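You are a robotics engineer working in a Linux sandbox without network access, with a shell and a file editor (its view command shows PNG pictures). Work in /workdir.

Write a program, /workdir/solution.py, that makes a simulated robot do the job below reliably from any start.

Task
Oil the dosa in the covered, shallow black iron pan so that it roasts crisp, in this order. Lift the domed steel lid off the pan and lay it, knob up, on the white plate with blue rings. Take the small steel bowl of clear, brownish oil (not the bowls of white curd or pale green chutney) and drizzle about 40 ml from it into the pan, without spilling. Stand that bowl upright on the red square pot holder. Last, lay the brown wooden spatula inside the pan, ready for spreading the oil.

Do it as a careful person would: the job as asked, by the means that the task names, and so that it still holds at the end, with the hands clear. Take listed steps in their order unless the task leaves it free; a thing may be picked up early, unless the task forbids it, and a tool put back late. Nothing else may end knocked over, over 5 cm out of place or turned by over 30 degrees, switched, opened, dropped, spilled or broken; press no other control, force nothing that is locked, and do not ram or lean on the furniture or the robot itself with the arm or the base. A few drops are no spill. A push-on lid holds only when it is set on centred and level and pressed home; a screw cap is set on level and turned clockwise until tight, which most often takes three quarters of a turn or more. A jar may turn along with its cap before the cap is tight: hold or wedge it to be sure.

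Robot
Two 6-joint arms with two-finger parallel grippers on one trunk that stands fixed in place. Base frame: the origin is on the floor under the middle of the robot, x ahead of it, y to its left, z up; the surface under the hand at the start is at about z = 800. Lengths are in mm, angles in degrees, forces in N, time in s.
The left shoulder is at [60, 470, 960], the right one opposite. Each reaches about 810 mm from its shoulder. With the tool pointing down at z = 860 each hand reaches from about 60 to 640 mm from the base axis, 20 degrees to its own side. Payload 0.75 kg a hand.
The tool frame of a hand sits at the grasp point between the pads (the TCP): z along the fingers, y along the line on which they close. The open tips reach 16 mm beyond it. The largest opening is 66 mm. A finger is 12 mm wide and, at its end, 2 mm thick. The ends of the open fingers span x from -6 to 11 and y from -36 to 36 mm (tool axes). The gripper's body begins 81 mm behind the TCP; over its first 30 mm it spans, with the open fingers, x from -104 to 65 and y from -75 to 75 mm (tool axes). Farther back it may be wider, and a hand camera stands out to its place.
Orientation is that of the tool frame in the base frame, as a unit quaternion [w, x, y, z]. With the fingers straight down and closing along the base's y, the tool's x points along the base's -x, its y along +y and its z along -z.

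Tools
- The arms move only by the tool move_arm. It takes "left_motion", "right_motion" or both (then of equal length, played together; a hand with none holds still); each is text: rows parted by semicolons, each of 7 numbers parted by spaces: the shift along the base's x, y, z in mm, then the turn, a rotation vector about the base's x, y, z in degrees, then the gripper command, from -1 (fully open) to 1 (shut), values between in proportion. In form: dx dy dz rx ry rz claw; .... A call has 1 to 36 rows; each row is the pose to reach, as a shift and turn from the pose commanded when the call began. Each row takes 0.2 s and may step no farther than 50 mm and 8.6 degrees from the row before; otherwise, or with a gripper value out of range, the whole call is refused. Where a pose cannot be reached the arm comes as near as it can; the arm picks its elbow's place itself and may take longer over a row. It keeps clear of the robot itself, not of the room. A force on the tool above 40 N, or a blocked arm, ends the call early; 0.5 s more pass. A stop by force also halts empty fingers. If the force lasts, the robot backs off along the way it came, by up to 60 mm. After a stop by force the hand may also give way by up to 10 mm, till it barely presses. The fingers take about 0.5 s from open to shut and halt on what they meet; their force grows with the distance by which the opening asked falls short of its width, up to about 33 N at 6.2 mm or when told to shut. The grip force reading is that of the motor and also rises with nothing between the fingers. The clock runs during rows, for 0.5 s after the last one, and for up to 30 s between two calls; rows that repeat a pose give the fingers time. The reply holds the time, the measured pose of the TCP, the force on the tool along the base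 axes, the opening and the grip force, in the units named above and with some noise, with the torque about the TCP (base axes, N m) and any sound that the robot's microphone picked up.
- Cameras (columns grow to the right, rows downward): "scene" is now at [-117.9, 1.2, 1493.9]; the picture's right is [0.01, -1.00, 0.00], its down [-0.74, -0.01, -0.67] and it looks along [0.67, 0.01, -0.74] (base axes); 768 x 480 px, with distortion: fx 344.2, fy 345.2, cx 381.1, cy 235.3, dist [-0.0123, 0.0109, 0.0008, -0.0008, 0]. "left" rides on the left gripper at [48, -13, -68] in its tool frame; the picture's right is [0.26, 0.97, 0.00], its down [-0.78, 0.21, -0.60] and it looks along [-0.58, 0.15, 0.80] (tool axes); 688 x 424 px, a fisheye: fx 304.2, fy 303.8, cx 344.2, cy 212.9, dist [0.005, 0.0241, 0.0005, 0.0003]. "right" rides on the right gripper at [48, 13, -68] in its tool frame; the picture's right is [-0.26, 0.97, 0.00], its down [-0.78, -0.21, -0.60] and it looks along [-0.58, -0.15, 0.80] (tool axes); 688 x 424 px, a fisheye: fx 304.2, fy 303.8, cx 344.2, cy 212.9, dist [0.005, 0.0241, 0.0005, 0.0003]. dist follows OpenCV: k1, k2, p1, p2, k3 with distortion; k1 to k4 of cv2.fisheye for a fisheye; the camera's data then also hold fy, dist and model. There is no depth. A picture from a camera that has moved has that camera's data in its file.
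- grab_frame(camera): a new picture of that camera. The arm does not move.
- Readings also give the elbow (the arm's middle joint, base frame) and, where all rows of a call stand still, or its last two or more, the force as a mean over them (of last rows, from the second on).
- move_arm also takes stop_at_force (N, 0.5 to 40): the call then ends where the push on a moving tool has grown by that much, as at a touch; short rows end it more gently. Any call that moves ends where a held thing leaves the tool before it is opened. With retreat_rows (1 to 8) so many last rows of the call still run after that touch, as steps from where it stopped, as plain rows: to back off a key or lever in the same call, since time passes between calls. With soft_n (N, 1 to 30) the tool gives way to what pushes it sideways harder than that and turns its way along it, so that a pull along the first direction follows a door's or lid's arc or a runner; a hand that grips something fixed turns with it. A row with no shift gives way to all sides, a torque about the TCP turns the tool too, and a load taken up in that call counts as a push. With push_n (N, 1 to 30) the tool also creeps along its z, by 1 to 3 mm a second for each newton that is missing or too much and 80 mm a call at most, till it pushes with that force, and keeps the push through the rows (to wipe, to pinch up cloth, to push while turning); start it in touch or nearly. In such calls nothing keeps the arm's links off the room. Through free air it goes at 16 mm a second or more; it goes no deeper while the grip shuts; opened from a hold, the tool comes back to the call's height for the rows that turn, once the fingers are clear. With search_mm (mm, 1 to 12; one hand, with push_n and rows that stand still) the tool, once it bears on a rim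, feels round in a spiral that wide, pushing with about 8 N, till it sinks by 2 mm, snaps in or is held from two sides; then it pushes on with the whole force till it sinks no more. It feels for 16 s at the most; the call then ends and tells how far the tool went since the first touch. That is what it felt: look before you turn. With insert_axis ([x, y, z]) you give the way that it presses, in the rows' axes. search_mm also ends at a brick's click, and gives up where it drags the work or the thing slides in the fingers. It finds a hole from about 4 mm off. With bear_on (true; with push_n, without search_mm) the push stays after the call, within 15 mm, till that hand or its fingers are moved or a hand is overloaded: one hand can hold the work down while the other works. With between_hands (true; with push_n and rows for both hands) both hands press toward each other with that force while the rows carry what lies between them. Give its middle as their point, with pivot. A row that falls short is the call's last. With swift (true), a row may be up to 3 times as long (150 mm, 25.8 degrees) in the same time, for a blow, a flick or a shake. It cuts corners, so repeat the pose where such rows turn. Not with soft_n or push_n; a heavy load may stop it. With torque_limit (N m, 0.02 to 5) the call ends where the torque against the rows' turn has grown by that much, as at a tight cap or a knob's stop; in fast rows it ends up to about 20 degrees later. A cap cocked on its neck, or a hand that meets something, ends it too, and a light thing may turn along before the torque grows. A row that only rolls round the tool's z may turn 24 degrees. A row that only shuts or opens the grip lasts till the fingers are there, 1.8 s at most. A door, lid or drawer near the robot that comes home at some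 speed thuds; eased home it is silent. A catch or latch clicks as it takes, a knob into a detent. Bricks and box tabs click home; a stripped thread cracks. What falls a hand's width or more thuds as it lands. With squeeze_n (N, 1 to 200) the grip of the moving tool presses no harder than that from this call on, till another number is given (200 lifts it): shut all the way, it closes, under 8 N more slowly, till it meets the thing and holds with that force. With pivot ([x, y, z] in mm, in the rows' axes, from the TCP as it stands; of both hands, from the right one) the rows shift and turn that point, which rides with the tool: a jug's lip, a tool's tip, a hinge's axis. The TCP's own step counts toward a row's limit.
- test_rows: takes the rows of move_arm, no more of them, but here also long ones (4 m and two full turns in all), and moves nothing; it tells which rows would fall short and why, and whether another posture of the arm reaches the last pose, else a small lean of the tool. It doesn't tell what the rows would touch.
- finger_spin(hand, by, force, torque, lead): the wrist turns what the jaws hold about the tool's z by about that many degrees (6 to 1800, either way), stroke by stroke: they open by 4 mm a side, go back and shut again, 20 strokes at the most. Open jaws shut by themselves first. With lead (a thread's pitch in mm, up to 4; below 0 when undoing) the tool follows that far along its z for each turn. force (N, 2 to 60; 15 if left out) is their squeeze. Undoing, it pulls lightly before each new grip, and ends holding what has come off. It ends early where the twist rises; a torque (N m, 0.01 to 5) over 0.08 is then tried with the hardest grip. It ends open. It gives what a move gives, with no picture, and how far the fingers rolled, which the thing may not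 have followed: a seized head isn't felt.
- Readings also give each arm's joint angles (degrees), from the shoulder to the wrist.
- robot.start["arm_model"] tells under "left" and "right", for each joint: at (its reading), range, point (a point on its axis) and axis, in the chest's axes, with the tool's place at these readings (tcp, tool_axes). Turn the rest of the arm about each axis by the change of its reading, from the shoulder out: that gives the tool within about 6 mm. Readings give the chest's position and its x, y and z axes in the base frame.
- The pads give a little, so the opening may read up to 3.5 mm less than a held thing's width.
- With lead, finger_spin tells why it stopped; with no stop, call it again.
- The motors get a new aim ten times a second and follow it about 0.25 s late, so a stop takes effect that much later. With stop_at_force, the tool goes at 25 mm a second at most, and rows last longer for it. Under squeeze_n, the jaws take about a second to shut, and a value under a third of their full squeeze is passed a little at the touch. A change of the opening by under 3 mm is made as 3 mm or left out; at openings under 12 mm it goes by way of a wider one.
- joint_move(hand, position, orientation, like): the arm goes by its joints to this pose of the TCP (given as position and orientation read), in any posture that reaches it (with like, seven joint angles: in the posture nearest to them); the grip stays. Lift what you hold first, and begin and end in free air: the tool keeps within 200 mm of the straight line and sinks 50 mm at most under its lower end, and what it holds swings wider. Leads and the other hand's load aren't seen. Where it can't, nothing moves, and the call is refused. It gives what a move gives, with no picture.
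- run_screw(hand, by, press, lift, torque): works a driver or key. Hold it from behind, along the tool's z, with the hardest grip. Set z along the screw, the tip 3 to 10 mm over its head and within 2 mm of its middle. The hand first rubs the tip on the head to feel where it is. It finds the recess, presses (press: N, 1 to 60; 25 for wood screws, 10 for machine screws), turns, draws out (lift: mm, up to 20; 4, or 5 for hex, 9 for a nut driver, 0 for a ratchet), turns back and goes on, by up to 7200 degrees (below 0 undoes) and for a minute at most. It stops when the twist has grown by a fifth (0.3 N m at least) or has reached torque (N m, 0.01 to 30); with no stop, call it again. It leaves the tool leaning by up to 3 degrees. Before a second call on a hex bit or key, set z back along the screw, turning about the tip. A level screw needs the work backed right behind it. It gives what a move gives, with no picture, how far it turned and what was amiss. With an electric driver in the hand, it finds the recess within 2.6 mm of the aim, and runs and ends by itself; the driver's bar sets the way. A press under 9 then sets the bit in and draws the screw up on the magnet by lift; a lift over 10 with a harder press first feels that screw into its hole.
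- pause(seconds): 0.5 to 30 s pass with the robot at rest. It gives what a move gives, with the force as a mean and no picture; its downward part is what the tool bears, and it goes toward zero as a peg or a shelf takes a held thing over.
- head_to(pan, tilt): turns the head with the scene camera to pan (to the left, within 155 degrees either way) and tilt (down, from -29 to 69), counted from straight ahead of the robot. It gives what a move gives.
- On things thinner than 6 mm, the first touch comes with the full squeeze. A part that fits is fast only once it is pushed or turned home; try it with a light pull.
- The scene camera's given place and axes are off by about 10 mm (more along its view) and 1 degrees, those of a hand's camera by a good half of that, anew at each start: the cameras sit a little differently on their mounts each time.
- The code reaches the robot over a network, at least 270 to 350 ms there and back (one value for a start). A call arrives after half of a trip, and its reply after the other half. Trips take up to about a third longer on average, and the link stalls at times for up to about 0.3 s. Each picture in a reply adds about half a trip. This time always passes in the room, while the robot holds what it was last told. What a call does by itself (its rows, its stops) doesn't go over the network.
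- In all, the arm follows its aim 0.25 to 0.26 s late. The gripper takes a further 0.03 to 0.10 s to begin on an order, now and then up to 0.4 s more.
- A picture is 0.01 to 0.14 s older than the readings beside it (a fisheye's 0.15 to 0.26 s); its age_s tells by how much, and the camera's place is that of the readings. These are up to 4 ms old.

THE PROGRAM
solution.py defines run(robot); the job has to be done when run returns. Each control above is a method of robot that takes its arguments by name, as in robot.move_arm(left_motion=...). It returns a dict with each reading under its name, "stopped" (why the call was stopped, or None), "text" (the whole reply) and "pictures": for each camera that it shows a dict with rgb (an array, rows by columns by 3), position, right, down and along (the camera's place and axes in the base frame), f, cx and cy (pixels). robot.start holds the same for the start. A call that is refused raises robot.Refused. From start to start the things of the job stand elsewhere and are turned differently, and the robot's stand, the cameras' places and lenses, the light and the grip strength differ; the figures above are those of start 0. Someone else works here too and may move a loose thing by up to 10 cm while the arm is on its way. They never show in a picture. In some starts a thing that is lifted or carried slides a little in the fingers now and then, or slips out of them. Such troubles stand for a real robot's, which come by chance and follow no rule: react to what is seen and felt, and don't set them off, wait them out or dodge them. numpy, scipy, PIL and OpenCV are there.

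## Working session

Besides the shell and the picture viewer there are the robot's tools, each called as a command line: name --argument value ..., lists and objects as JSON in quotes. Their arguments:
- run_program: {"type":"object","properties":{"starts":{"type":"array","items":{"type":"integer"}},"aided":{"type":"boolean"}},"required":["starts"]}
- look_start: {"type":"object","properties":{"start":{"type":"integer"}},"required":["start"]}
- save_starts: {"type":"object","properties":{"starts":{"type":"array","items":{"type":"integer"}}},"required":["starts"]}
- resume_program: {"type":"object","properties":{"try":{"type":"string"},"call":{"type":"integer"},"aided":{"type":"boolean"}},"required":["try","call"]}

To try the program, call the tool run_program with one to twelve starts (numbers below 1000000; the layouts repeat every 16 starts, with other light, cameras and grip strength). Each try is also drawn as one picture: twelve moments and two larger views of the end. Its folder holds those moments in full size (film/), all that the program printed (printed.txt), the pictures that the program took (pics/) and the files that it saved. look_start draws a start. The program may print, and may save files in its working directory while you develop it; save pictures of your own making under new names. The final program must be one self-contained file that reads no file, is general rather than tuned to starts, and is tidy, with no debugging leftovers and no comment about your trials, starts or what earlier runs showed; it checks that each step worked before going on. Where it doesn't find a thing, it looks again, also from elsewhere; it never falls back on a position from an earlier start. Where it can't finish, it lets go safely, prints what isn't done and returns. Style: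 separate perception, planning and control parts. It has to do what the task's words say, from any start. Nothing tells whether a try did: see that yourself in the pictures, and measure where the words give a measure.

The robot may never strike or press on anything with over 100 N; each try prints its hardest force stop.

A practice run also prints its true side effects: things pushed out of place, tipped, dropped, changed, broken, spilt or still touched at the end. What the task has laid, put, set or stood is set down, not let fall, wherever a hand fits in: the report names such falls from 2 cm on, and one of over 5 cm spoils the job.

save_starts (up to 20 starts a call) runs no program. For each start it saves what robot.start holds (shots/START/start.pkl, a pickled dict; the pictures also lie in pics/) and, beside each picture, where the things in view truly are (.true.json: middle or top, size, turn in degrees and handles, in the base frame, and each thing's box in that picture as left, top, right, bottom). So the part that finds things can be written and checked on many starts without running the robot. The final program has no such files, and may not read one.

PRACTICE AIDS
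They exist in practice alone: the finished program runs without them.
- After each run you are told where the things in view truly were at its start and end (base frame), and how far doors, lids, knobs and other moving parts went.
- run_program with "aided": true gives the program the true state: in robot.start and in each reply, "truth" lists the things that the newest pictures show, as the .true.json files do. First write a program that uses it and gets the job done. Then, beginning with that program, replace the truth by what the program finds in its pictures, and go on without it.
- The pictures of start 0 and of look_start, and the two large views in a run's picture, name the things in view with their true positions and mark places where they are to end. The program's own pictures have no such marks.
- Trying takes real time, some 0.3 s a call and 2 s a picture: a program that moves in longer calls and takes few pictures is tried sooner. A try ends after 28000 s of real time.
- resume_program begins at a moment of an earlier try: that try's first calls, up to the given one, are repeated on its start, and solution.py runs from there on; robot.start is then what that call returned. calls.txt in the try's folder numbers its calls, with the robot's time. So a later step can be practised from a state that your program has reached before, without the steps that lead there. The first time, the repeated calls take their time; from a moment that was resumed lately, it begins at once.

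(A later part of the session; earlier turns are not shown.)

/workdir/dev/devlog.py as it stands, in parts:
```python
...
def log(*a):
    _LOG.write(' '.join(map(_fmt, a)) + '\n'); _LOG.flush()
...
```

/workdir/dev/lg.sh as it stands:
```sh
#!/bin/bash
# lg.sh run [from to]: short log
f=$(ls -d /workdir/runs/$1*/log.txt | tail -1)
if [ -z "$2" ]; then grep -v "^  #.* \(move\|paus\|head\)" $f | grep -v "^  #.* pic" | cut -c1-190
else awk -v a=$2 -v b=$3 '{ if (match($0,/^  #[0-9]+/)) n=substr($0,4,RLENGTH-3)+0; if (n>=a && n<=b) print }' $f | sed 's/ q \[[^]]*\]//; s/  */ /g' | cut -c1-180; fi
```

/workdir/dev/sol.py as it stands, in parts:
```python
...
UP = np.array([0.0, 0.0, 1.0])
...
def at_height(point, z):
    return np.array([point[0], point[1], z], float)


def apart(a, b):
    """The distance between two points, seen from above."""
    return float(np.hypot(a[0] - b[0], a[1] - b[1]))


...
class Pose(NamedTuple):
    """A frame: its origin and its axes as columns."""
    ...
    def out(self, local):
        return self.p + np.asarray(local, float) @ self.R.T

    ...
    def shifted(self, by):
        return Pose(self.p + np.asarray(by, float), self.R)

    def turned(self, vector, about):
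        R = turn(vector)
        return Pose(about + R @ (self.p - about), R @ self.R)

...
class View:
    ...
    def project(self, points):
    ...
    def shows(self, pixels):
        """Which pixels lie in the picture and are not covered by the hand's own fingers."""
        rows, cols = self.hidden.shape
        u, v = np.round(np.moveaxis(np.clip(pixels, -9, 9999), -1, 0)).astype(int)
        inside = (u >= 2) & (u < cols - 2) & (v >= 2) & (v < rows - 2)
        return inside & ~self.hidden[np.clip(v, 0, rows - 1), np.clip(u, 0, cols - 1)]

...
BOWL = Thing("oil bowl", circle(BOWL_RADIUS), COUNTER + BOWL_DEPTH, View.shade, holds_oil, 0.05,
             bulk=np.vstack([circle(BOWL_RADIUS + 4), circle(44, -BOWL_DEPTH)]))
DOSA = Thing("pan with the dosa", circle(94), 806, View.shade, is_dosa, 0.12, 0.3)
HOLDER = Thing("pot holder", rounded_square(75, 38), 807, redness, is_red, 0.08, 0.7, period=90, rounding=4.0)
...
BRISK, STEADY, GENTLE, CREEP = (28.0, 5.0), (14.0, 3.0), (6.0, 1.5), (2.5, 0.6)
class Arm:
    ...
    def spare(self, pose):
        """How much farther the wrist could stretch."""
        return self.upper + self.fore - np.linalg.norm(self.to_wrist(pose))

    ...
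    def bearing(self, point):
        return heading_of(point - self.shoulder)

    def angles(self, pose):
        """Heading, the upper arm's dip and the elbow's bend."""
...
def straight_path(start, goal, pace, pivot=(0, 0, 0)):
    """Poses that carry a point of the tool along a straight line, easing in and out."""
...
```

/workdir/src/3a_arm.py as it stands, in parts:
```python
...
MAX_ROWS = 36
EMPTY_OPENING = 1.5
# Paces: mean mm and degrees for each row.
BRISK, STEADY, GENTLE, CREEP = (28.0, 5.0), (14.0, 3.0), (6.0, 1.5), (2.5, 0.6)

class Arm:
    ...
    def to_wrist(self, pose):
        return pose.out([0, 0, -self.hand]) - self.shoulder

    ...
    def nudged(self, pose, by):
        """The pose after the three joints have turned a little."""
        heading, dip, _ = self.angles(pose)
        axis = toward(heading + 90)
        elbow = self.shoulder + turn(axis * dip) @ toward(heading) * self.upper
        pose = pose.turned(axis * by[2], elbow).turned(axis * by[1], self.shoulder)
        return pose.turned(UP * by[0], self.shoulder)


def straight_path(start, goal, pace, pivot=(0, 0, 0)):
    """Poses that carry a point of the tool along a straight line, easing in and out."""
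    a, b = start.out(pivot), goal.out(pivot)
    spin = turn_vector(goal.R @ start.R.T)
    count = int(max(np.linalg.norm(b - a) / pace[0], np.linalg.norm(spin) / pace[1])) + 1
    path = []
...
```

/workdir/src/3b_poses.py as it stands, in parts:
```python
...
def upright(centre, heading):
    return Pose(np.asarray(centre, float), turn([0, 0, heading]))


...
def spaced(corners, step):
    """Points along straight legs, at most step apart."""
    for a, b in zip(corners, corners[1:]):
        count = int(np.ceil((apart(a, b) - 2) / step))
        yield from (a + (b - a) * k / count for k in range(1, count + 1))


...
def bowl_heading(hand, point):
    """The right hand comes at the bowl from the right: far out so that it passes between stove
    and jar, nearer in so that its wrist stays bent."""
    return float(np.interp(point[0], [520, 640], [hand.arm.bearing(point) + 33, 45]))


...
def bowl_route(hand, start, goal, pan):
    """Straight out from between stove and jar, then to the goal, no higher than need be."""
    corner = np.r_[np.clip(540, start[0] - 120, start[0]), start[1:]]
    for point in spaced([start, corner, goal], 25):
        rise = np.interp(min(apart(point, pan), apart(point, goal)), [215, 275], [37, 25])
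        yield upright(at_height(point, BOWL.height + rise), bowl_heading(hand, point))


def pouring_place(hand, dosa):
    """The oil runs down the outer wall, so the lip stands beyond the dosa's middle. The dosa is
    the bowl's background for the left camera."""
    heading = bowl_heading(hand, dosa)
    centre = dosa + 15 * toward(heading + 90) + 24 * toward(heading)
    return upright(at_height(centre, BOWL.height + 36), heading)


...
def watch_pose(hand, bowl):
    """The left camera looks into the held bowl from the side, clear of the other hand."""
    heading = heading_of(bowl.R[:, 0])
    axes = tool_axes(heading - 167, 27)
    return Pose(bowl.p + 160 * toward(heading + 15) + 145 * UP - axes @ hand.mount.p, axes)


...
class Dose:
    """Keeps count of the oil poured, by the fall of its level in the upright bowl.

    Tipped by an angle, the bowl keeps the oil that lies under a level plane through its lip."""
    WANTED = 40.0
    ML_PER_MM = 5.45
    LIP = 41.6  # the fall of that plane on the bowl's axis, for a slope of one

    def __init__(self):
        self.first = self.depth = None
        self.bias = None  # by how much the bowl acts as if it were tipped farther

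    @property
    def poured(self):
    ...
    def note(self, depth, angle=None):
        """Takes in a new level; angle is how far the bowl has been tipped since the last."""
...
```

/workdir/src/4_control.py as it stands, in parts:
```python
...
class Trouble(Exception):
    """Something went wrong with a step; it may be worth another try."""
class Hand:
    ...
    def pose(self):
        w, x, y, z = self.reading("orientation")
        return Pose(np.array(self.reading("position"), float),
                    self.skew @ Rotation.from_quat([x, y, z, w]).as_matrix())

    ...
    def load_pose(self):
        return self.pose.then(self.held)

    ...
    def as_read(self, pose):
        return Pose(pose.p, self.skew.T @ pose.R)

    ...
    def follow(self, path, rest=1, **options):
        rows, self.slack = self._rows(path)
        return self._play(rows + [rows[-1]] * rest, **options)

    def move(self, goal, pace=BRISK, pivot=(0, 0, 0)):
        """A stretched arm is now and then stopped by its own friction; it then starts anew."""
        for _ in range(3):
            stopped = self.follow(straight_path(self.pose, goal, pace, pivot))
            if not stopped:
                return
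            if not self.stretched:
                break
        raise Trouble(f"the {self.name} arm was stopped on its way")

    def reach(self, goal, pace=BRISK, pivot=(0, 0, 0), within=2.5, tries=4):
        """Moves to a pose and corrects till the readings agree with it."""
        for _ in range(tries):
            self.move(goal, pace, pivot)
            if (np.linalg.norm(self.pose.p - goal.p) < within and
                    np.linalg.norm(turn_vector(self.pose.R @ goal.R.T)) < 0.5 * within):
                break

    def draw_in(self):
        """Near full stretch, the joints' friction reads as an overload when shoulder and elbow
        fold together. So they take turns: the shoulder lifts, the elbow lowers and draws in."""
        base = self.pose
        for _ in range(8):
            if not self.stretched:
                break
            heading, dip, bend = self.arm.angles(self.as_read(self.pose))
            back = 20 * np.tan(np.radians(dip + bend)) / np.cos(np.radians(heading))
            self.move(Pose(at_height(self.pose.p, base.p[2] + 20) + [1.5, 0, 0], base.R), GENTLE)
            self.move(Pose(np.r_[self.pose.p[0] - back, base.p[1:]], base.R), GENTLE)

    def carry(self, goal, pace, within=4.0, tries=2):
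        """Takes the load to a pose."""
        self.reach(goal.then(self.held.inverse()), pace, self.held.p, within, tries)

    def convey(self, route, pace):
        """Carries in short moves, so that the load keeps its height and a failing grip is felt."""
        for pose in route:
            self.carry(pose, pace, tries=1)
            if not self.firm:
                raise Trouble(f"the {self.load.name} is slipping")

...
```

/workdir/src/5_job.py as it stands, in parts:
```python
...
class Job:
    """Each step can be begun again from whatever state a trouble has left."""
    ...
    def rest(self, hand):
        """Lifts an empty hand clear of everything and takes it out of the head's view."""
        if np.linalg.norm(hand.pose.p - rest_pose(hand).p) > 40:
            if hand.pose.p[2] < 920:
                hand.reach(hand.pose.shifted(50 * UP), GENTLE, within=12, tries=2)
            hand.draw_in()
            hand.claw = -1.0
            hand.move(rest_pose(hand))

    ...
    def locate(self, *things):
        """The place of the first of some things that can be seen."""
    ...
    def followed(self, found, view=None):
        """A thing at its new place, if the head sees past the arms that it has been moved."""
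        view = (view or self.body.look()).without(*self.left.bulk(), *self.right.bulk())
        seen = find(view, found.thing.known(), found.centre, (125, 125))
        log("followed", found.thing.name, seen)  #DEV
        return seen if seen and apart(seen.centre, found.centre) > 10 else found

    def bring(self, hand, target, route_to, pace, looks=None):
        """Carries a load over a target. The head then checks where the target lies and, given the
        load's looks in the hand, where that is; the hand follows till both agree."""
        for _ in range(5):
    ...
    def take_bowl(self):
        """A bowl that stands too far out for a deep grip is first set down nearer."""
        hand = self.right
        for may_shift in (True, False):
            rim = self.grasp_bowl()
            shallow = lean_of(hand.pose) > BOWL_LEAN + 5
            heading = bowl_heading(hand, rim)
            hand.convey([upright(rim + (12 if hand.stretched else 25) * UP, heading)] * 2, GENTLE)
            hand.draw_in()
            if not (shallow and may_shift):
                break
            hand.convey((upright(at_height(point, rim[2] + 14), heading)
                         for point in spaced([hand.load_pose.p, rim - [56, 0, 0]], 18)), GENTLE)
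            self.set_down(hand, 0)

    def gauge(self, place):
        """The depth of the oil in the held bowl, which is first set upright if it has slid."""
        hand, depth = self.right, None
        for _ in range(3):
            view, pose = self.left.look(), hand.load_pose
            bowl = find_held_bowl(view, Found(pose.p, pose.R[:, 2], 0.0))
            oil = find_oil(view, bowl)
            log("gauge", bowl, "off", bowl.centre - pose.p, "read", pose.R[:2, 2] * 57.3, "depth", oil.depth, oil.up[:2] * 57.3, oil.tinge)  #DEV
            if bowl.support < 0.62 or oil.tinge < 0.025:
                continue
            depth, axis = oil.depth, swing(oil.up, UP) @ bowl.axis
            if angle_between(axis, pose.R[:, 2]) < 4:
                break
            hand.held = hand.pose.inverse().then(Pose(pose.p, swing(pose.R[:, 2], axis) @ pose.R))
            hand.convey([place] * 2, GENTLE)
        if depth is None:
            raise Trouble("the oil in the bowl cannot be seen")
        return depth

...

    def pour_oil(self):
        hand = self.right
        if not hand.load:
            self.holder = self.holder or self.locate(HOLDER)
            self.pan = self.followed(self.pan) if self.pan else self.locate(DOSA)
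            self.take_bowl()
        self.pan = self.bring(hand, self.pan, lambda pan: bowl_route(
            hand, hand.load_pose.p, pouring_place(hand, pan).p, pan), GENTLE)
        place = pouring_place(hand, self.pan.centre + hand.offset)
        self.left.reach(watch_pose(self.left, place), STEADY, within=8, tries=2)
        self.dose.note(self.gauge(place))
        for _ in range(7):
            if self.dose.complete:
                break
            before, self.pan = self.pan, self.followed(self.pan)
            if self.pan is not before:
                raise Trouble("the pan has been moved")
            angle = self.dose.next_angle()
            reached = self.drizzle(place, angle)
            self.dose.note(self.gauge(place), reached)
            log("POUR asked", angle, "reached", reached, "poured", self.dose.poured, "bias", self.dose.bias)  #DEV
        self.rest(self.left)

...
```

```bash
cd /workdir && python3 - <<'E'
import re
def sub(f,a,b):
    s=open(f).read(); assert s.count(a)==1,(f,a,s.count(a)); open(f,'w').write(s.replace(a,b))
sub('src/3b_poses.py','''    """The right hand comes at the bowl from the right: far out so that it passes between stove
    and jar, nearer in so that its wrist stays bent."""
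    return float(np.interp(point[0], [520, 640], [hand.arm.bearing(point) + 33, 45]))''',
'''    """The right hand comes at the bowl from the right: far out so that it passes between stove
    and jar, nearer in so that its wrist stays bent, as far as the arm's length allows."""
    bend = np.interp(apart(point, hand.arm.shoulder), [575, 650], [33, 5])
    return float(np.interp(point[0], [520, 640], [hand.arm.bearing(point) + bend, 45]))''')
sub('src/4_control.py','''        """A stretched arm is now and then stopped by its own friction; it then starts anew."""
        for _ in range(3):
            stopped = self.follow(straight_path(self.pose, goal, pace, pivot))
            if not stopped:
                return
            if not self.stretched:
                break
''','''        """A stretched arm is now and then stopped by its own friction. It then starts anew, as
        long as it gains ground."""
        for spent in range(8):
            start = self.pose
            if not self.follow(straight_path(start, goal, pace, pivot)):
                return
            stuck = spent > 1 and np.linalg.norm(self.pose.p - start.p) < 3
            if stuck or self.arm.spare(self.as_read(start)) > 65:
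                break
''')
sub('src/4_control.py','''            heading, dip, bend = self.arm.angles(self.as_read(self.pose))
            back = 20 * np.tan(np.radians(dip + bend)) / np.cos(np.radians(heading))
            self.move(Pose(at_height(self.pose.p, base.p[2] + 20) + [1.5, 0, 0], base.R), GENTLE)
''','''            self.move(Pose(at_height(self.pose.p, base.p[2] + 20) + [1.5, 0, 0], base.R), GENTLE)
            heading, dip, bend = np.radians(self.arm.angles(self.as_read(self.pose)))
            back = (self.pose.p[2] - base.p[2]) * np.tan(dip + bend) / np.cos(heading)
''')
sub('src/5_job.py','''            hand.convey([upright(rim + (12 if hand.stretched else 25) * UP, heading)] * 2, GENTLE)
            hand.draw_in()
            if not (shallow and may_shift):
                break
            hand.convey((upright(at_height(point, rim[2] + 14), heading)
                         for point in spaced([hand.load_pose.p, rim - [56, 0, 0]], 18)), GENTLE)
''','''            hand.carry(upright(rim + (14 if shallow else 18) * UP, heading), GENTLE, tries=4)
            hand.draw_in()
            if not (shallow and may_shift):
                hand.convey([upright(at_height(hand.load_pose.p, BOWL.height + 27), heading)], GENTLE)
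                break
            hand.convey((upright(at_height(point, rim[2] + 14), heading)
                         for point in spaced([hand.load_pose.p, rim - [46, 0, 0]], 18)), GENTLE)
''')
sub('src/5_job.py','''        log("followed", found.thing.name, seen)  #DEV
        return seen if seen and apart(seen.centre, found.centre) > 10 else found
''','''        log("followed", found.thing.name, seen)  #DEV
        if not seen:
            return found
        in_sight = view.shows(view.project(seen.pose.out(seen.thing.outline))).mean()
        return seen if apart(seen.centre, found.centre) > (10 if in_sight > 0.7 else 22) else found
''')
sub('src/5_job.py','''    def pour_oil(self):
        hand = self.right
        if not hand.load:
            self.holder = self.holder or self.locate(HOLDER)
            self.pan = self.followed(self.pan) if self.pan else self.locate(DOSA)
            self.take_bowl()
        self.pan = self.bring(hand, self.pan, lambda pan: bowl_route(
            hand, hand.load_pose.p, pouring_place(hand, pan).p, pan), GENTLE)
        place = pouring_place(hand, self.pan.centre + hand.offset)
        self.left.reach(watch_pose(self.left, place), STEADY, within=8, tries=2)
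        self.dose.note(self.gauge(place))
        for _ in range(7):
            if self.dose.complete:
                break
            before, self.pan = self.pan, self.followed(self.pan)
            if self.pan is not before:
                raise Trouble("the pan has been moved")
''','''    def hold_over_pan(self):
        """Takes the bowl to where it pours, and the left hand to where it sees into it."""
        hand = self.right
        self.rest(self.left)
        self.pan = self.bring(hand, self.pan, lambda pan: bowl_route(
            hand, hand.load_pose.p, pouring_place(hand, pan).p, pan), GENTLE)
        place = pouring_place(hand, self.pan.centre + hand.offset)
        self.left.reach(watch_pose(self.left, place), STEADY, within=8, tries=2)
        return place

    def pour_oil(self):
        if not self.right.load:
            self.holder = self.holder or self.locate(HOLDER)
            self.pan = self.followed(self.pan) if self.pan else self.locate(DOSA)
            self.take_bowl()
        place = self.hold_over_pan()
        self.dose.note(self.gauge(place))
        for _ in range(7):
            if self.dose.complete:
                break
            if self.followed(self.pan) is not self.pan:
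                place = self.hold_over_pan()
''')
sub('src/5_job.py','oil.tinge < 0.025','oil.tinge < 0.02')
E
cat > dev/e20.py <<'E'

# practice experiment: pour on the counter, so that the report measures the amount
_drizzle = Job.drizzle
def _spill(self, place, angle):
    hand = self.right
    off = place._replace(p=place.p + [-20, -215, 0])
    way = [place._replace(p=p) for p in spaced([place.p, off.p], 45)]
    hand.convey(way, STEADY)
    reached = _drizzle(self, off, angle)
    hand.convey(way[::-1] + [place, place], STEADY)
    return reached
Job.drizzle = _spill
Job.stand_bowl = lambda self: None
Job.bowl_stands = lambda self: True
Job.lay_spatula = lambda self: None
Job.spatula_is_laid = lambda self: True
E
dev/build.sh dev/e20.py
```

```text
(no output)
```

run_program --starts '[24]' --aided true

```text
start 24: the program ran to its end; ended at 340 s after 161 calls; force stops 2, the hardest at 40 N; side effects: spilled 46 ml or g; oil bowl is still touched; something was spilt; picture: runs/018_start24/film.png
truly, at the start (base frame, mm): steel pan lid middle [400.0, 0.0, 852.0], turned -90.0 degrees; dinner plate middle [380.0, 320.0, 812.0], turned -90.0 degrees; steel oil bowl middle [688.0, -166.0, 831.0], turned -90.0 degrees; iron dosa pan middle [400.0, 0.0, 813.0], turned -90.0 degrees; pot holder middle [444.0, -374.0, 806.0], turned 85.0 degrees; wooden spatula middle [272.0, -348.0, 807.0], turned 64.0 degrees; right burner knob middle [588.0, 25.0, 881.0], turned to 0.0 degrees (shut 0.0, open 170.0); middle burner knob middle [588.0, 257.0, 881.0], turned to 0.0 degrees (shut 0.0, open 170.0); oil spoon middle [565.0, -200.0, 807.0], turned 82.0 degrees; low pan support middle [778.0, 26.0, 925.0], turned -45.0 degrees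; burner head middle [778.0, 26.0, 913.0], turned -90.0 degrees; drip tray middle [778.0, 26.0, 905.0], turned -70.0 degrees
truly, at the end (base frame, mm): steel pan lid middle [374.0, 306.0, 851.0], turned -92.0 degrees; dinner plate middle [380.0, 320.0, 812.0], turned -90.0 degrees; steel oil bowl middle [390.0, 20.0, 869.0], turned -54.0 degrees; iron dosa pan middle [400.0, 0.0, 813.0], turned -90.0 degrees; pot holder middle [444.0, -374.0, 806.0], turned 85.0 degrees; wooden spatula middle [272.0, -348.0, 807.0], turned 64.0 degrees; ragi dosa middle [400.0, 0.0, 805.0], its own corners [[370.0, 92.0, 805.0], [304.0, -12.0, 805.0], [412.0, -95.0, 805.0], [496.0, 2.0, 805.0]], 100% lying open; right burner knob middle [588.0, 25.0, 881.0], turned to 0.0 degrees (shut 0.0, open 170.0); oil spoon middle [565.0, -200.0, 807.0], turned 82.0 degrees; iron turner middle [260.0, 491.0, 804.0], turned -90.0 degrees; middle burner knob middle [588.0, 257.0, 881.0], turned to 0.0 degrees (shut 0.0, open 170.0); left burner knob middle [588.0, 483.0, 881.0], turned to 0.0 degrees (shut 0.0, open 170.0); burner head middle [778.0, 26.0, 913.0], turned -90.0 degrees; drip tray middle [778.0, 26.0, 905.0], turned -70.0 degrees; low pan support middle [778.0, 26.0, 925.0], turned -45.0 degrees
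truly, parts that move: right burner knob turns from 0 (shut) to 170 (open) degrees: 0 at the start, 0 to 0 on the way, 0 at the end; middle burner knob turns from 0 (shut) to 170 (open) degrees: 0 at the start, 0 to 0 on the way, 0 at the end; left burner knob turns from 0 (shut) to 170 (open) degrees: 0 at the start, 0 to 0 on the way, 0 at the end
Done, with about 43 ml of oil in the pan.
```

```bash
cd /workdir && dev/lg.sh 018_start24 | grep "gauge\|POUR\|TROUBLE\|MOVED"; grep "stopped in" runs/018_start24/log.txt | cut -c1-130; dev/lg.sh 018_start24 55 72 | grep move | cut -c1-110
```

```text
MOVED 69 steel oil bowl [688.0, -166.0, 831.0] [681.0, -167.0, 831.0] -90.0 -100.0
gauge <[391.4  18.  911.6] tilt [-4.2 -0.9] sup 0.85 yaw 0> off [ 1.4 -6.8 12.5] read [-0.2  0. ] depth 20.51 [-2.3 -0.3] 0.05
gauge <[392.   18.4 910.5] tilt [-3.9 -3. ] sup 0.85 yaw 0> off [ 1.7 -5.  13.6] read [-0. -0.] depth 21.53 [-2.5 -0.3] 0.05
POUR asked 29.4 reached 29.47 poured 5.6 bias -2.1
gauge <[391.2  20.5 909.6] tilt [-4.5 -4.5] sup 0.85 yaw 0> off [ 1.9 -4.2 13.6] read [-0.1  0.1] depth 25.84 [-2.9 -0.3] 0.05
gauge <[392.4  17.5 911.6] tilt [-3.3  0.3] sup 0.85 yaw 0> off [ 2.6 -5.7 13.1] read [-0.3  0.2] depth 25.82 [-2.3 -0.3] 0.04
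POUR asked 34.06 reached 34.17 poured 28.96 bias -2.34
gauge <[391.8  17.1 909.3] tilt [-2.6  0. ] sup 0.85 yaw 0> off [ 2.6 -5.9 13.2] read [0.2 0.3] depth 28.43 [-2.3 -0.3] 0.04
POUR asked 36.14 reached 35.96 poured 43.18 bias -1.61
  #15 move l 5 t 27.4 [421.7, 71.3, 1024.0] hd 0.3 lean 1.9 yz 1.4 F [-5.8, 6.7, -4.4] w 66.0 0.1 q [48, 50, 17, 0, 115, 48] stopp
  #16 move l 2 t 29.0 [418.2, 75.0, 1021.9] hd 0.1 lean 3.5 yz 2.6 F [-10.2, 11.7, -7.1] w 66.0 0.0 q [48, 50, 17, 0, 116, 48] sto
 #59 move r 14 t 117.8 [543.7, -231.2, 1021.6] hd 34.6 lean 24.4 yz -0.1 F [-17.8, -7.6, -6.3] w 66.0 0.0 stop
 #61 move r 3 t 120.7 [543.7, -229.8, 1022.0] hd 35.2 lean 24.5 yz -0.2 F [-7.0, -3.1, -0.2] w 40.0 0.1 stops 
 #62 move r 11 t 123.7 [607.2, -164.8, 927.6] hd 45.0 lean 45.9 yz -2.0 F [-13.1, -6.7, 1.5] w 40.0 0.1 stops 
 #63 move r 2 t 124.9 [610.0, -162.9, 930.8] hd 45.1 lean 46.3 yz -2.6 F [-17.0, -8.8, -0.1] w 40.0 0.1 stops 
 #65 move r 6 t 127.9 [642.9, -141.1, 888.9] hd 44.9 lean 46.2 yz -3.4 F [-21.2, -10.3, 1.4] w 40.0 0.0 stops 
 #67 move r 4 t 130.4 [651.6, -133.6, 875.3] hd 44.9 lean 45.8 yz -3.1 F [-21.6, -10.5, 1.1] w 40.0 0.0 stops 
 #68 move r 5 t 132.2 [651.8, -133.0, 854.3] hd 44.9 lean 45.7 yz -3.3 F [2.7, 0.3, 5.2] w 40.0 0.0 stops so f
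 #69 move r 3 t 133.8 [652.7, -133.2, 854.4] hd 45.3 lean 46.1 yz -4.1 F [8.0, 4.6, 6.2] w 7.5 31.9 stops so f
 #70 move r 6 t 135.8 [649.5, -134.0, 857.8] hd 45.1 lean 45.5 yz -9.7 F [26.1, 11.9, -9.1] w 6.2 31.8 stops s
 #71 move r 4 t 137.4 [652.1, -133.9, 868.0] hd 45.2 lean 46.2 yz -11.0 F [0.6, 0.5, -9.0] w 6.2 32.5 stops so
 #72 move r 2 t 138.6 [652.6, -131.5, 874.9] hd 45.5 lean 47.2 yz -11.1 F [17.7, 10.3, -8.8] w 6.2 32.2 stops 
```

```bash
cd /workdir && head -32 runs/018_start24/log.txt | cut -c1-135
```

```text
  #1 head r 1 t 1.3 [299.3, -189.1, 1096.1] hd 0.1 lean 0.6 yz -0.5 F [1.6, 2.7, 2.7] w 66.0 0.1 q [50, 3, 80, 0, 98, 49] 
  #2 move l 5 t 3.1 [349.2, 69.0, 1045.4] hd -0.1 lean 0.9 yz 0.8 F [-13.6, 19.2, -10.3] w 66.0 0.1 q [54, 30, 49, 0, 102, 54] 
  #3 move l 5 t 4.9 [354.9, 70.3, 1024.5] hd -0.0 lean 1.3 yz 1.1 F [13.0, -19.2, 7.6] w 66.0 0.1 q [54, 31, 52, 0, 98, 54] 
  #4 move l 5 t 6.7 [356.6, 70.3, 1049.9] hd 0.1 lean 0.5 yz 0.3 F [-13.7, 18.0, -10.2] w 66.0 0.1 q [53, 31, 47, 0, 103, 54] 
  #5 move l 5 t 8.5 [363.6, 70.3, 1028.6] hd -0.5 lean 1.0 yz 0.6 F [0.6, -2.1, 5.8] w 66.0 0.0 q [53, 32, 50, 0, 100, 52] 
  #6 move l 5 t 10.3 [367.2, 70.1, 1046.3] hd 0.0 lean 0.8 yz 0.8 F [-14.3, 19.4, -10.3] w 66.0 0.2 q [53, 33, 44, 0, 104, 52] 
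  #7 move l 5 t 12.1 [373.3, 71.0, 1025.4] hd 0.1 lean 1.2 yz 1.1 F [3.3, -5.6, 5.8] w 66.0 0.1 q [52, 34, 47, 0, 100, 52] 
  #8 move l 5 t 13.9 [374.9, 70.3, 1050.9] hd -0.3 lean 0.4 yz 0.1 F [-15.3, 19.5, -11.4] w 66.0 0.1 q [52, 35, 40, 0, 106, 51] 
  #9 move l 6 t 16.1 [383.3, 70.5, 1028.6] hd -0.3 lean 1.1 yz 0.7 F [2.0, -2.5, 5.9] w 66.0 0.0 q [51, 36, 43, 0, 103, 51] 
  #10 move l 5 t 17.9 [386.2, 69.9, 1045.5] hd -0.0 lean 0.7 yz 0.6 F [-17.9, 21.1, -10.6] w 66.0 0.0 q [51, 38, 36, 0, 107, 51] 
  #11 move l 5 t 19.8 [393.8, 69.6, 1026.7] hd -0.0 lean 1.1 yz 0.8 F [3.3, -5.4, 6.3] w 66.0 0.0 q [50, 38, 38, 0, 104, 50] 
  #12 move l 5 t 21.6 [396.1, 69.1, 1048.8] hd 0.1 lean 0.5 yz 0.5 F [-17.2, 20.3, -11.2] w 66.0 0.1 q [50, 41, 28, 0, 111, 50] 
  #13 move l 6 t 23.6 [407.5, 71.7, 1025.8] hd -0.4 lean 1.5 yz 1.3 F [-16.9, 19.9, -9.2] w 66.0 0.1 q [49, 42, 32, 0, 108, 48] 
  #14 move l 5 t 25.4 [409.7, 71.5, 1047.0] hd -0.3 lean 0.8 yz 0.7 F [-8.0, 8.7, -3.4] w 66.0 0.1 q [49, 48, 16, 0, 117, 48] 
  #15 move l 5 t 27.4 [421.7, 71.3, 1024.0] hd 0.3 lean 1.9 yz 1.4 F [-5.8, 6.7, -4.4] w 66.0 0.1 q [48, 50, 17, 0, 115, 48] stopped in
  #16 move l 2 t 29.0 [418.2, 75.0, 1021.9] hd 0.1 lean 3.5 yz 2.6 F [-10.2, 11.7, -7.1] w 66.0 0.0 q [48, 50, 17, 0, 116, 48] stopped 
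  #17 move l 3 t 30.4 [421.9, 71.5, 1022.4] hd 0.1 lean 2.0 yz 1.5 F [-22.3, 22.7, -13.8] w 66.0 0.0 q [48, 50, 17, 0, 115, 48]  stops 
  #18 move l 6 t 31.6 [422.5, 71.9, 1012.3] hd 0.2 lean 3.7 yz 2.8 F [-2.5, 3.5, -10.5] w 66.0 0.1 q [48, 53, 14, 0, 117, 48]  stops so
  #19 move l 5 t 33.5 [414.1, 67.7, 1034.9] hd -0.3 lean 0.7 yz -0.5 F [21.8, -22.3, 8.5] w 66.0 0.0 q [49, 44, 27, 0, 108, 48]  stops 
  #20 move l 16 t 37.5 [301.2, 462.9, 1138.6] hd -0.7 lean 20.2 yz -2.1 F [9.4, 1.0, 8.1] w 66.0 0.0 q [0, -33, 107, 2, 86, 0]  stops s
  #21 move l 12 t 40.7 [396.7, 397.8, 1215.4] hd -12.1 lean 71.5 yz -0.1 F [-0.7, 1.2, 6.0] w 66.0 0.2 q [12, -39, 120, 0, 28, 0]  stop
  #22 pic left ('steel oil', [688.0, -166.0, 831.0], 0) ('wooden sp', [272.0, -348.0, 807.0], 0)
mount left [-5.9 -0.6 12.7] 1.0
  #23 move l 13 t 45.2 [300.5, 459.9, 1121.1] hd 0.2 lean 20.4 yz -0.2 F [-6.8, -0.6, -7.7] w 66.0 0.0 q [3, -34, 112, -1, 83, 3]  stop
  #24 move r 11 t 48.2 [298.8, -460.4, 1121.9] hd 0.3 lean 19.5 yz 0.6 F [7.0, 2.7, 6.9] w 66.0 0.0 q [2, -34, 111, 0, 84, 2]  stops so
  #25 move r 13 t 51.6 [397.4, -307.3, 1214.6] hd 30.6 lean 71.7 yz 0.2 F [-0.4, 0.7, 7.5] w 66.0 0.0 q [21, -33, 116, 22, 26, -22]  st
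  #26 pic right ('steel oil', [688.0, -166.0, 831.0], 0) ('wooden sp', [272.0, -348.0, 807.0], 0)
mount right [-4.3  1.8  3.2] 0.99
  #27 move r 14 t 56.3 [300.0, -460.8, 1120.5] hd -0.6 lean 20.1 yz 0.1 F [-7.0, 1.4, -10.3] w 66.0 0.1 q [3, -35, 112, -1, 83, 4]  sto
  #28 pic scene ('steel oil', [688.0, -166.0, 831.0], 0) ('wooden sp', [272.0, -348.0, 807.0], 0)
located plate <[371.7 301.  823. ] tilt [-0.   0.1] sup 1.00 yaw 0>
  #29 pic scene ('steel oil', [688.0, -166.0, 831.0], 0) ('wooden sp', [272.0, -348.0, 807.0], 0)
```

```bash
cd /workdir && cat > dev/sub.py <<'E'
def sub(f,a,b):
    f='/workdir/src/'+f if '/' not in f else f
    s=open(f).read(); assert s.count(a)==1,(f,a,s.count(a)); open(f,'w').write(s.replace(a,b))
E
python3 - <<'E'
import sys; sys.path.insert(0,'dev')
from sub import sub
sub('3a_arm.py','''        return pose.turned(UP * by[0], self.shoulder)
''','''        return pose.turned(UP * by[0], self.shoulder)

    def stroke(self, pose, joint, rise):
        """The pose after the shoulder or the elbow has raised the wrist, which keeps its y."""
        wrist = self.to_wrist(pose)
        way = self.to_wrist(self.nudged(pose, 0.1 * np.eye(3)[joint])) - wrist
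        return pose.shifted(np.array([way[:2] @ wrist[:2] / wrist[0], 0, way[2]]) * rise / way[2])
''')
sub('3a_arm.py','''EMPTY_OPENING = 1.5
''','''EMPTY_OPENING = 1.5
WAIST, SHOULDER, ELBOW = range(3)
''')
sub('4_control.py','''            self.move(Pose(at_height(self.pose.p, base.p[2] + 20) + [1.5, 0, 0], base.R), GENTLE)
            heading, dip, bend = np.radians(self.arm.angles(self.as_read(self.pose)))
            back = (self.pose.p[2] - base.p[2]) * np.tan(dip + bend) / np.cos(heading)
            self.move(Pose(np.r_[self.pose.p[0] - back, base.p[1:]], base.R), GENTLE)
''','''            for joint, height, ahead in ((SHOULDER, 20, 1.5), (ELBOW, 0, 0)):
                x, _, z = self.arm.stroke(self.as_read(self.pose), joint,
                                          base.p[2] + height - self.pose.p[2]).p
                self.move(Pose(np.array([x + ahead, base.p[1], z]), base.R), GENTLE)
''')
sub('5_job.py','''                hand.reach(hand.pose.shifted(50 * UP), GENTLE, within=12, tries=2)
            hand.draw_in()
''','''                hand.reach(hand.pose.shifted(50 * UP), GENTLE, within=12, tries=2)
                hand.draw_in()
''')
sub('3b_poses.py','ML_PER_MM = 5.45','ML_PER_MM = 5.75')
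E
dev/build.sh dev/e20.py
```

```text
(no output)
```

run_program --starts '[16,26]' --aided true

```text
start 16: the program ran to its end; ended at 413 s after 203 calls; force stops 4, the hardest at 40 N; side effects: spilled 38 ml or g; oil bowl is still touched; something was spilt; picture: runs/019_start16/film.png
truly, at the start (base frame, mm): steel pan lid middle [450.0, 50.0, 852.0], turned -90.0 degrees; dinner plate middle [430.0, 370.0, 812.0], turned -90.0 degrees; steel oil bowl middle [738.0, -116.0, 831.0], turned -90.0 degrees; iron dosa pan middle [450.0, 50.0, 813.0], turned -90.0 degrees; pot holder middle [478.0, -285.0, 806.0], turned 89.0 degrees; wooden spatula middle [303.0, -297.0, 807.0], turned -121.0 degrees; oil spoon middle [615.0, -150.0, 807.0], turned 82.0 degrees; right burner knob middle [638.0, 75.0, 881.0], turned to 0.0 degrees (shut 0.0, open 170.0)
truly, at the end (base frame, mm): steel pan lid middle [438.0, 366.0, 851.0], turned -92.0 degrees; dinner plate middle [430.0, 370.0, 812.0], turned -90.0 degrees; steel oil bowl middle [448.0, 86.0, 867.0], turned -73.0 degrees; iron dosa pan middle [450.0, 50.0, 813.0], turned -90.0 degrees; pot holder middle [478.0, -285.0, 806.0], turned 89.0 degrees; wooden spatula middle [303.0, -297.0, 807.0], turned -121.0 degrees; ragi dosa middle [450.0, 50.0, 805.0], its own corners [[420.0, 142.0, 805.0], [354.0, 38.0, 805.0], [462.0, -45.0, 805.0], [546.0, 52.0, 805.0]], 100% lying open; right burner knob middle [638.0, 75.0, 881.0], turned to 0.0 degrees (shut 0.0, open 170.0); middle burner knob middle [638.0, 307.0, 881.0], turned to 0.0 degrees (shut 0.0, open 170.0); oil spoon middle [617.0, -150.0, 807.0], turned 82.0 degrees; iron turner middle [310.0, 541.0, 804.0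], turned -90.0 degrees; drip tray middle [828.0, 76.0, 905.0], turned -70.0 degrees; burner head middle [828.0, 76.0, 913.0], turned -90.0 degrees; low pan support middle [828.0, 76.0, 925.0], turned -45.0 degrees; left burner knob middle [638.0, 533.0, 881.0], turned to 0.0 degrees (shut 0.0, open 170.0)
truly, parts that move: right burner knob turns from 0 (shut) to 170 (open) degrees: 0 at the start, 0 to 0 on the way, 0 at the end; left burner knob turns from 0 (shut) to 170 (open) degrees: 0 at the start, 0 to 0 on the way, 0 at the end; middle burner knob turns from 0 (shut) to 170 (open) degrees: 0 at the start, 0 to 0 on the way, 0 at the end; left pot cupboard door turns from 0 (shut) to 108 (open) degrees: 0 at the start, 0 to 0 on the way, 0 at the end
Trouble: the oil bowl slipped out of the fingers.
Done, with about 40 ml of oil in the pan.

start 26: the program ran to its end; ended at 319 s after 145 calls; force stops 0; side effects: spilled 41 ml or g; oil bowl is still touched; something was spilt; picture: runs/019_start26/film.png
truly, at the start (base frame, mm): steel pan lid middle [400.0, 0.0, 852.0], turned -90.0 degrees; dinner plate middle [450.0, 438.0, 812.0], turned -90.0 degrees; steel oil bowl middle [688.0, -166.0, 831.0], turned -90.0 degrees; iron dosa pan middle [400.0, 0.0, 813.0], turned -90.0 degrees; pot holder middle [402.0, -418.0, 806.0], turned -157.0 degrees; wooden spatula middle [244.0, -431.0, 807.0], turned -84.0 degrees; right burner knob middle [588.0, 25.0, 881.0], turned to 0.0 degrees (shut 0.0, open 170.0); middle burner knob middle [588.0, 257.0, 881.0], turned to 0.0 degrees (shut 0.0, open 170.0); oil spoon middle [565.0, -200.0, 807.0], turned 82.0 degrees
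truly, at the end (base frame, mm): steel pan lid middle [455.0, 432.0, 851.0], turned -90.0 degrees; dinner plate middle [450.0, 438.0, 812.0], turned -90.0 degrees; steel oil bowl middle [397.0, 28.0, 877.0], turned -63.0 degrees; iron dosa pan middle [400.0, 0.0, 813.0], turned -90.0 degrees; pot holder middle [402.0, -418.0, 806.0], turned -157.0 degrees; wooden spatula middle [244.0, -431.0, 807.0], turned -84.0 degrees; ragi dosa middle [400.0, 0.0, 805.0], its own corners [[370.0, 92.0, 805.0], [304.0, -12.0, 805.0], [412.0, -95.0, 805.0], [496.0, 2.0, 805.0]], 100% lying open; right burner knob middle [588.0, 25.0, 881.0], turned to 0.0 degrees (shut 0.0, open 170.0); oil spoon middle [565.0, -200.0, 807.0], turned 82.0 degrees; middle burner knob middle [588.0, 257.0, 881.0], turned to 0.0 degrees (shut 0.0, open 170.0); iron turner middle [260.0, 491.0, 804.0], turned -90.0 degrees; left burner knob middle [588.0, 483.0, 881.0], turned to 0.0 degrees (shut 0.0, open 170.0); burner head middle [778.0, 26.0, 913.0], turned -90.0 degrees; drip tray middle [778.0, 26.0, 905.0], turned -70.0 degrees; low pan support middle [778.0, 26.0, 925.0], turned -45.0 degrees
truly, parts that move: right burner knob turns from 0 (shut) to 170 (open) degrees: 0 at the start, 0 to 0 on the way, 0 at the end; middle burner knob turns from 0 (shut) to 170 (open) degrees: 0 at the start, 0 to 0 on the way, 0 at the end; left burner knob turns from 0 (shut) to 170 (open) degrees: 0 at the start, 0 to 0 on the way, 0 at the end
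Done, with about 41 ml of oil in the pan.
```

```bash
cd /workdir; dev/lg.sh 019_start16 52 125 | grep -v "homing\|followed" | sed 's/stops so far.*//; s/the force on the tool passed.*//; s/(.wooden.*//' | cut -c1-140
```

```text
 #52 move r 5 t 105.3 [688.4, -82.1, 892.4] hd 44.7 lean 59.7 yz -0.8 F [-22.9, -10.4, 5.4] w 40.0 0.0 
 #53 pic right ('steel oil', [738.0, -116.0, 831.0], 0) 
 #54 move r 4 t 107.7 [695.3, -73.3, 879.6] hd 45.0 lean 59.1 yz -0.2 F [-26.6, -11.5, 5.0] w 40.0 0.0 
 #55 move r 5 t 109.5 [694.0, -71.6, 857.0] hd 45.2 lean 59.0 yz -0.2 F [-2.7, -1.9, 5.3] w 40.0 0.0 
MOVED 56 steel oil bowl [738.0, -116.0, 831.0] [731.0, -117.0, 832.0] -90.0 -100.0
 #56 move r 3 t 111.2 [694.5, -72.0, 857.1] hd 45.2 lean 59.1 yz -0.2 F [-10.0, -5.2, 6.9] w 8.5 25.9 
 #57 move r 6 t 113.2 [694.7, -73.2, 863.3] hd 45.3 lean 59.0 yz -7.2 F [28.1, 10.0, -9.7] w 6.2 25.9 
 #58 move r 3 t 114.6 [694.8, -73.2, 865.5] hd 45.3 lean 59.1 yz -7.4 F [26.0, 8.9, -11.7] w 5.7 26.5 
 #59 move r 2 t 115.8 [693.8, -71.6, 867.4] hd 45.1 lean 59.2 yz -6.9 F [21.5, 7.8, -12.0] w 5.5 25.9 
 #60 move r 5 t 117.6 [694.2, -69.4, 876.7] hd 45.6 lean 58.7 yz -6.8 F [3.1, 0.7, -14.7] w 5.0 25.6 
 #61 move r 3 t 118.8 [690.8, -69.9, 871.0] hd 45.5 lean 58.2 yz -6.4 F [-24.9, -10.4, 0.5] w 5.0 25.6 stopped in row 3 (right hand): 
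 #62 move r 2 t 120.1 [692.1, -71.0, 868.4] hd 45.2 lean 59.5 yz -7.2 F [24.5, 9.9, -9.0] w 5.0 26.0 
 #63 move r 5 t 121.9 [694.6, -72.7, 875.9] hd 44.9 lean 58.7 yz -6.8 F [2.2, 2.6, -12.2] w 5.0 25.6 
 #64 move r 3 t 123.3 [690.2, -71.4, 867.8] hd 45.7 lean 59.1 yz -6.9 F [27.4, 11.9, -9.1] w 5.0 25.8 
 #65 move r 5 t 125.1 [692.0, -72.2, 875.2] hd 45.0 lean 58.2 yz -6.5 F [5.8, 3.2, -16.5] w 5.0 25.8 
 #66 move r 3 t 126.4 [688.7, -71.5, 869.6] hd 45.1 lean 57.9 yz -6.1 F [-22.0, -9.2, -0.2] w 5.0 25.4 stopped in row 3 (right hand): 
 #67 move r 3 t 127.8 [690.8, -71.4, 870.4] hd 45.3 lean 59.5 yz -7.2 F [5.8, 1.8, 0.0] w 5.0 25.9 
 #68 move r 4 t 129.5 [692.7, -73.0, 875.5] hd 44.7 lean 58.5 yz -6.9 F [3.9, 2.7, -12.3] w 5.0 26.2 
 #69 move r 3 t 130.9 [687.7, -71.4, 867.0] hd 45.6 lean 59.4 yz -7.2 F [25.1, 9.8, -9.0] w 5.0 26.3 
 #70 move r 5 t 132.7 [688.7, -71.2, 875.8] hd 45.1 lean 58.3 yz -6.1 F [13.7, 7.7, -16.3] w 5.0 26.2 
 #71 move r 3 t 133.9 [686.5, -72.0, 870.3] hd 45.3 lean 57.9 yz -5.9 F [-14.7, -6.3, -1.1] w 5.0 25.8 stopped in row 2 (right hand): 
 #72 move r 3 t 135.3 [687.7, -71.1, 869.7] hd 45.1 lean 59.4 yz -6.9 F [24.8, 10.1, -9.8] w 5.0 26.2 
 #73 move r 4 t 136.9 [688.9, -71.6, 876.4] hd 45.0 lean 58.5 yz -7.0 F [-0.8, -0.7, -12.1] w 5.0 26.1 
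 #74 move r 3 t 138.4 [685.1, -71.8, 869.6] hd 45.2 lean 59.3 yz -6.8 F [30.3, 11.0, -13.9] w 5.0 25.5 
 #75 move r 4 t 140.0 [686.0, -71.6, 874.9] hd 45.2 lean 58.6 yz -6.7 F [7.4, 4.1, -16.1] w 5.0 25.7 
 #76 move r 3 t 141.3 [684.0, -71.8, 870.5] hd 45.2 lean 58.4 yz -6.5 F [-19.7, -8.4, 0.1] w 5.0 25.8 stopped in row 3 (right hand): 
 #77 move r 2 t 142.5 [684.0, -71.3, 868.5] hd 45.3 lean 59.3 yz -7.0 F [17.8, 6.9, -4.1] w 5.0 26.2 
 #78 move r 5 t 144.3 [684.1, -70.1, 875.4] hd 45.3 lean 58.5 yz -6.7 F [-1.4, 0.9, -11.5] w 5.0 25.8 
 #79 move r 3 t 145.9 [680.5, -71.5, 870.6] hd 45.5 lean 59.2 yz -6.8 F [27.7, 12.1, -12.9] w 5.0 26.0 
 #80 move r 4 t 147.6 [666.3, -73.2, 872.0] hd 45.0 lean 59.7 yz -7.3 F [24.1, 9.3, -15.2] w 5.0 25.6 
 #81 move r 4 t 149.2 [648.1, -71.8, 872.4] hd 45.0 lean 60.0 yz -7.6 F [18.2, 7.3, -16.8] w 5.0 26.2 
 #82 move r 2 t 150.4 [646.4, -72.3, 869.7] hd 45.1 lean 60.2 yz -7.6 F [7.3, 1.7, -4.7] w 5.0 26.1 
 #83 move r 3 t 151.8 [646.4, -72.2, 869.6] hd 45.0 lean 60.3 yz -7.6 F [1.4, -0.2, 1.2] w 5.0 25.4 
 #84 move r 2 t 153.2 [645.6, -72.2, 868.6] hd 45.0 lean 60.1 yz -7.7 F [4.0, 0.4, -4.3] w 5.0 25.9 
 #85 move r 3 t 154.9 [645.2, -72.2, 868.1] hd 45.2 lean 60.1 yz -7.9 F [0.9, 0.8, -1.8] w 39.1 0.0 
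 #86 move r 10 t 157.7 [648.6, -70.9, 925.5] hd 45.0 lean 60.8 yz -8.5 F [1.7, 0.9, -8.7] w 39.1 0.1 
 #87 move r 21 t 162.7 [307.7, -458.1, 1151.0] hd -0.1 lean 20.8 yz -1.8 F [1.7, 1.6, -8.4] w 65.9 0.1 
 #88 move r 16 t 166.8 [545.0, -163.4, 1015.7] hd 34.8 lean 24.1 yz -0.4 F [-19.9, -14.0, -7.4] w 65.9 0.0 
 #89 pic right ('steel oil', [689.0, -106.0, 831.0], 0) 
sighted oil bowl <[ 688.9 -114.9 863.9] tilt [-1.9 1.5] sup 0.97 yaw 0>
 #90 move r 3 t 169.5 [544.9, -161.8, 1015.9] hd 35.3 lean 24.4 yz -0.3 F [0.7, 2.0, 4.0] w 40.0 0.1 
 #91 move r 10 t 172.4 [616.5, -115.6, 924.8] hd 44.9 lean 43.7 yz -2.4 F [-18.6, -10.2, 2.0] w 40.0 0.1 
 #92 pic right ('steel oil', [689.0, -106.0, 831.0], 0) 
 #93 move r 3 t 175.0 [615.0, -99.5, 922.6] hd 45.2 lean 44.9 yz -3.1 F [-18.1, -12.1, 1.4] w 40.0 0.0 
 #94 pic right ('steel oil', [689.0, -106.0, 831.0], 0) 
 #95 move r 5 t 178.0 [641.2, -75.6, 885.8] hd 44.9 lean 45.0 yz -1.4 F [-25.8, -15.3, 0.3] w 40.0 0.0 
 #96 pic right ('steel oil', [689.0, -106.0, 831.0], 0) 
 #97 move r 5 t 180.8 [648.0, -66.7, 869.9] hd 44.7 lean 44.4 yz -1.0 F [-27.4, -18.1, 0.3] w 40.0 0.1 
 #98 move r 5 t 182.6 [647.0, -67.1, 848.3] hd 45.1 lean 44.0 yz -0.9 F [-9.3, -4.2, 4.5] w 40.0 0.1 
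MOVED 99 steel oil bowl [689.0, -106.0, 831.0] [681.0, -109.0, 831.0] -86.0 -101.0
 #99 move r 3 t 184.2 [648.5, -68.8, 848.6] hd 45.5 lean 44.1 yz -1.3 F [-17.9, -10.4, 3.6] w 8.3 25.9 
 #100 move r 6 t 186.2 [646.2, -68.9, 849.0] hd 45.2 lean 43.2 yz -7.4 F [27.4, 15.5, -8.8] w 6.9 25.7 
 #101 move r 5 t 188.1 [647.8, -67.6, 865.6] hd 45.6 lean 44.5 yz -8.1 F [18.7, 12.9, -9.9] w 6.9 25.8 
 #102 move r 5 t 189.9 [651.4, -66.1, 894.8] hd 45.5 lean 45.6 yz -8.9 F [-1.9, -1.2, -9.2] w 2.8 26.4 
 #103 move r 6 t 191.9 [641.5, -65.6, 873.4] hd 45.9 lean 45.3 yz -8.2 F [21.3, 15.9, 6.5] w 4.1 26.4 
 #104 move r 4 t 193.7 [642.6, -71.1, 880.6] hd 45.8 lean 43.8 yz -8.2 F [-4.1, -3.2, -10.1] w 3.5 26.1 
 #105 move r 4 t 195.4 [635.2, -68.6, 867.1] hd 45.4 lean 44.1 yz -7.9 F [4.3, 2.2, 0.3] w 0.0 20.0 stopped in row 4 (right hand): the held 
TROUBLE the oil bowl slipped out of the fingers
 #106 move r 10 t 198.2 [637.8, -66.3, 921.6] hd 45.4 lean 44.6 yz -8.0 F [2.2, 0.1, -9.4] w 0.0 20.5 
 #107 move r 5 t 200.1 [637.6, -66.9, 942.0] hd 45.2 lean 44.7 yz -7.9 F [4.5, 2.2, -8.6] w 0.0 21.0 
 #108 move r 5 t 201.9 [631.6, -69.5, 914.6] hd 45.5 lean 44.0 yz -8.0 F [15.1, 10.9, 2.0] w 0.0 19.8 
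 #109 move r 6 t 203.9 [629.7, -65.0, 949.7] hd 45.2 lean 45.4 yz -8.1 F [7.7, 4.8, -6.0] w 0.0 20.4 
 #110 move r 6 t 205.9 [621.5, -68.2, 915.9] hd 45.3 lean 44.3 yz -7.7 F [14.3, 8.6, 3.2] w 0.0 20.4 
 #111 move r 6 t 208.0 [619.5, -65.5, 946.1] hd 45.5 lean 45.0 yz -8.0 F [-0.5, -0.9, -9.3] w 0.0 20.4 
 #112 move r 6 t 210.0 [611.9, -67.4, 920.2] hd 45.7 lean 44.1 yz -8.1 F [9.4, 6.4, 2.4] w 0.0 20.4 
 #113 move r 21 t 215.0 [300.3, -459.5, 1135.3] hd -0.3 lean 22.1 yz -1.6 F [4.4, 2.3, -7.6] w 65.8 0.1 
 #114 pic scene ('steel oil', [686.0, -106.0, 831.0], 0) 
 #115 move r 16 t 220.1 [535.3, -157.5, 1016.1] hd 34.9 lean 23.7 yz -1.3 F [-19.5, -12.3, -8.1] w 65.8 0.1 
 #116 pic right ('steel oil', [686.0, -106.0, 831.0], 0) 
sighted oil bowl <[ 685. -113.7 863.7] tilt [-1.7 0.8] sup 0.98 yaw 0>
 #117 move r 3 t 222.8 [535.7, -156.7, 1016.5] hd 35.0 lean 24.0 yz -1.2 F [-0.8, -1.4, 3.4] w 39.8 0.0 
 #118 move r 11 t 225.8 [611.8, -115.4, 923.2] hd 45.2 lean 44.3 yz -2.5 F [-18.3, -9.6, 1.0] w 39.8 0.0 
 #119 move r 2 t 227.0 [616.4, -113.6, 927.8] hd 44.9 lean 45.3 yz -3.1 F [-7.2, -5.9, 2.7] w 39.8 0.1 
 #120 pic right ('steel oil', [686.0, -106.0, 831.0], 0) 
 #121 move r 3 t 229.6 [610.0, -97.5, 922.6] hd 45.1 lean 45.3 yz -3.0 F [-6.2, -4.9, 3.4] w 39.8 0.1 
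 #122 pic right ('steel oil', [686.0, -106.0, 831.0], 0) 
 #123 move r 5 t 232.5 [637.5, -75.5, 884.5] hd 44.9 lean 44.6 yz -1.2 F [-24.5, -15.2, 0.7] w 39.8 0.0 
 #124 pic right ('steel oil', [686.0, -106.0, 831.0], 0) 
 #125 move r 4 t 235.0 [644.7, -67.5, 871.3] hd 44.8 lean 44.3 yz -1.0 F [-27.3, -16.9, 1.3] w 39.8 0.0 
```

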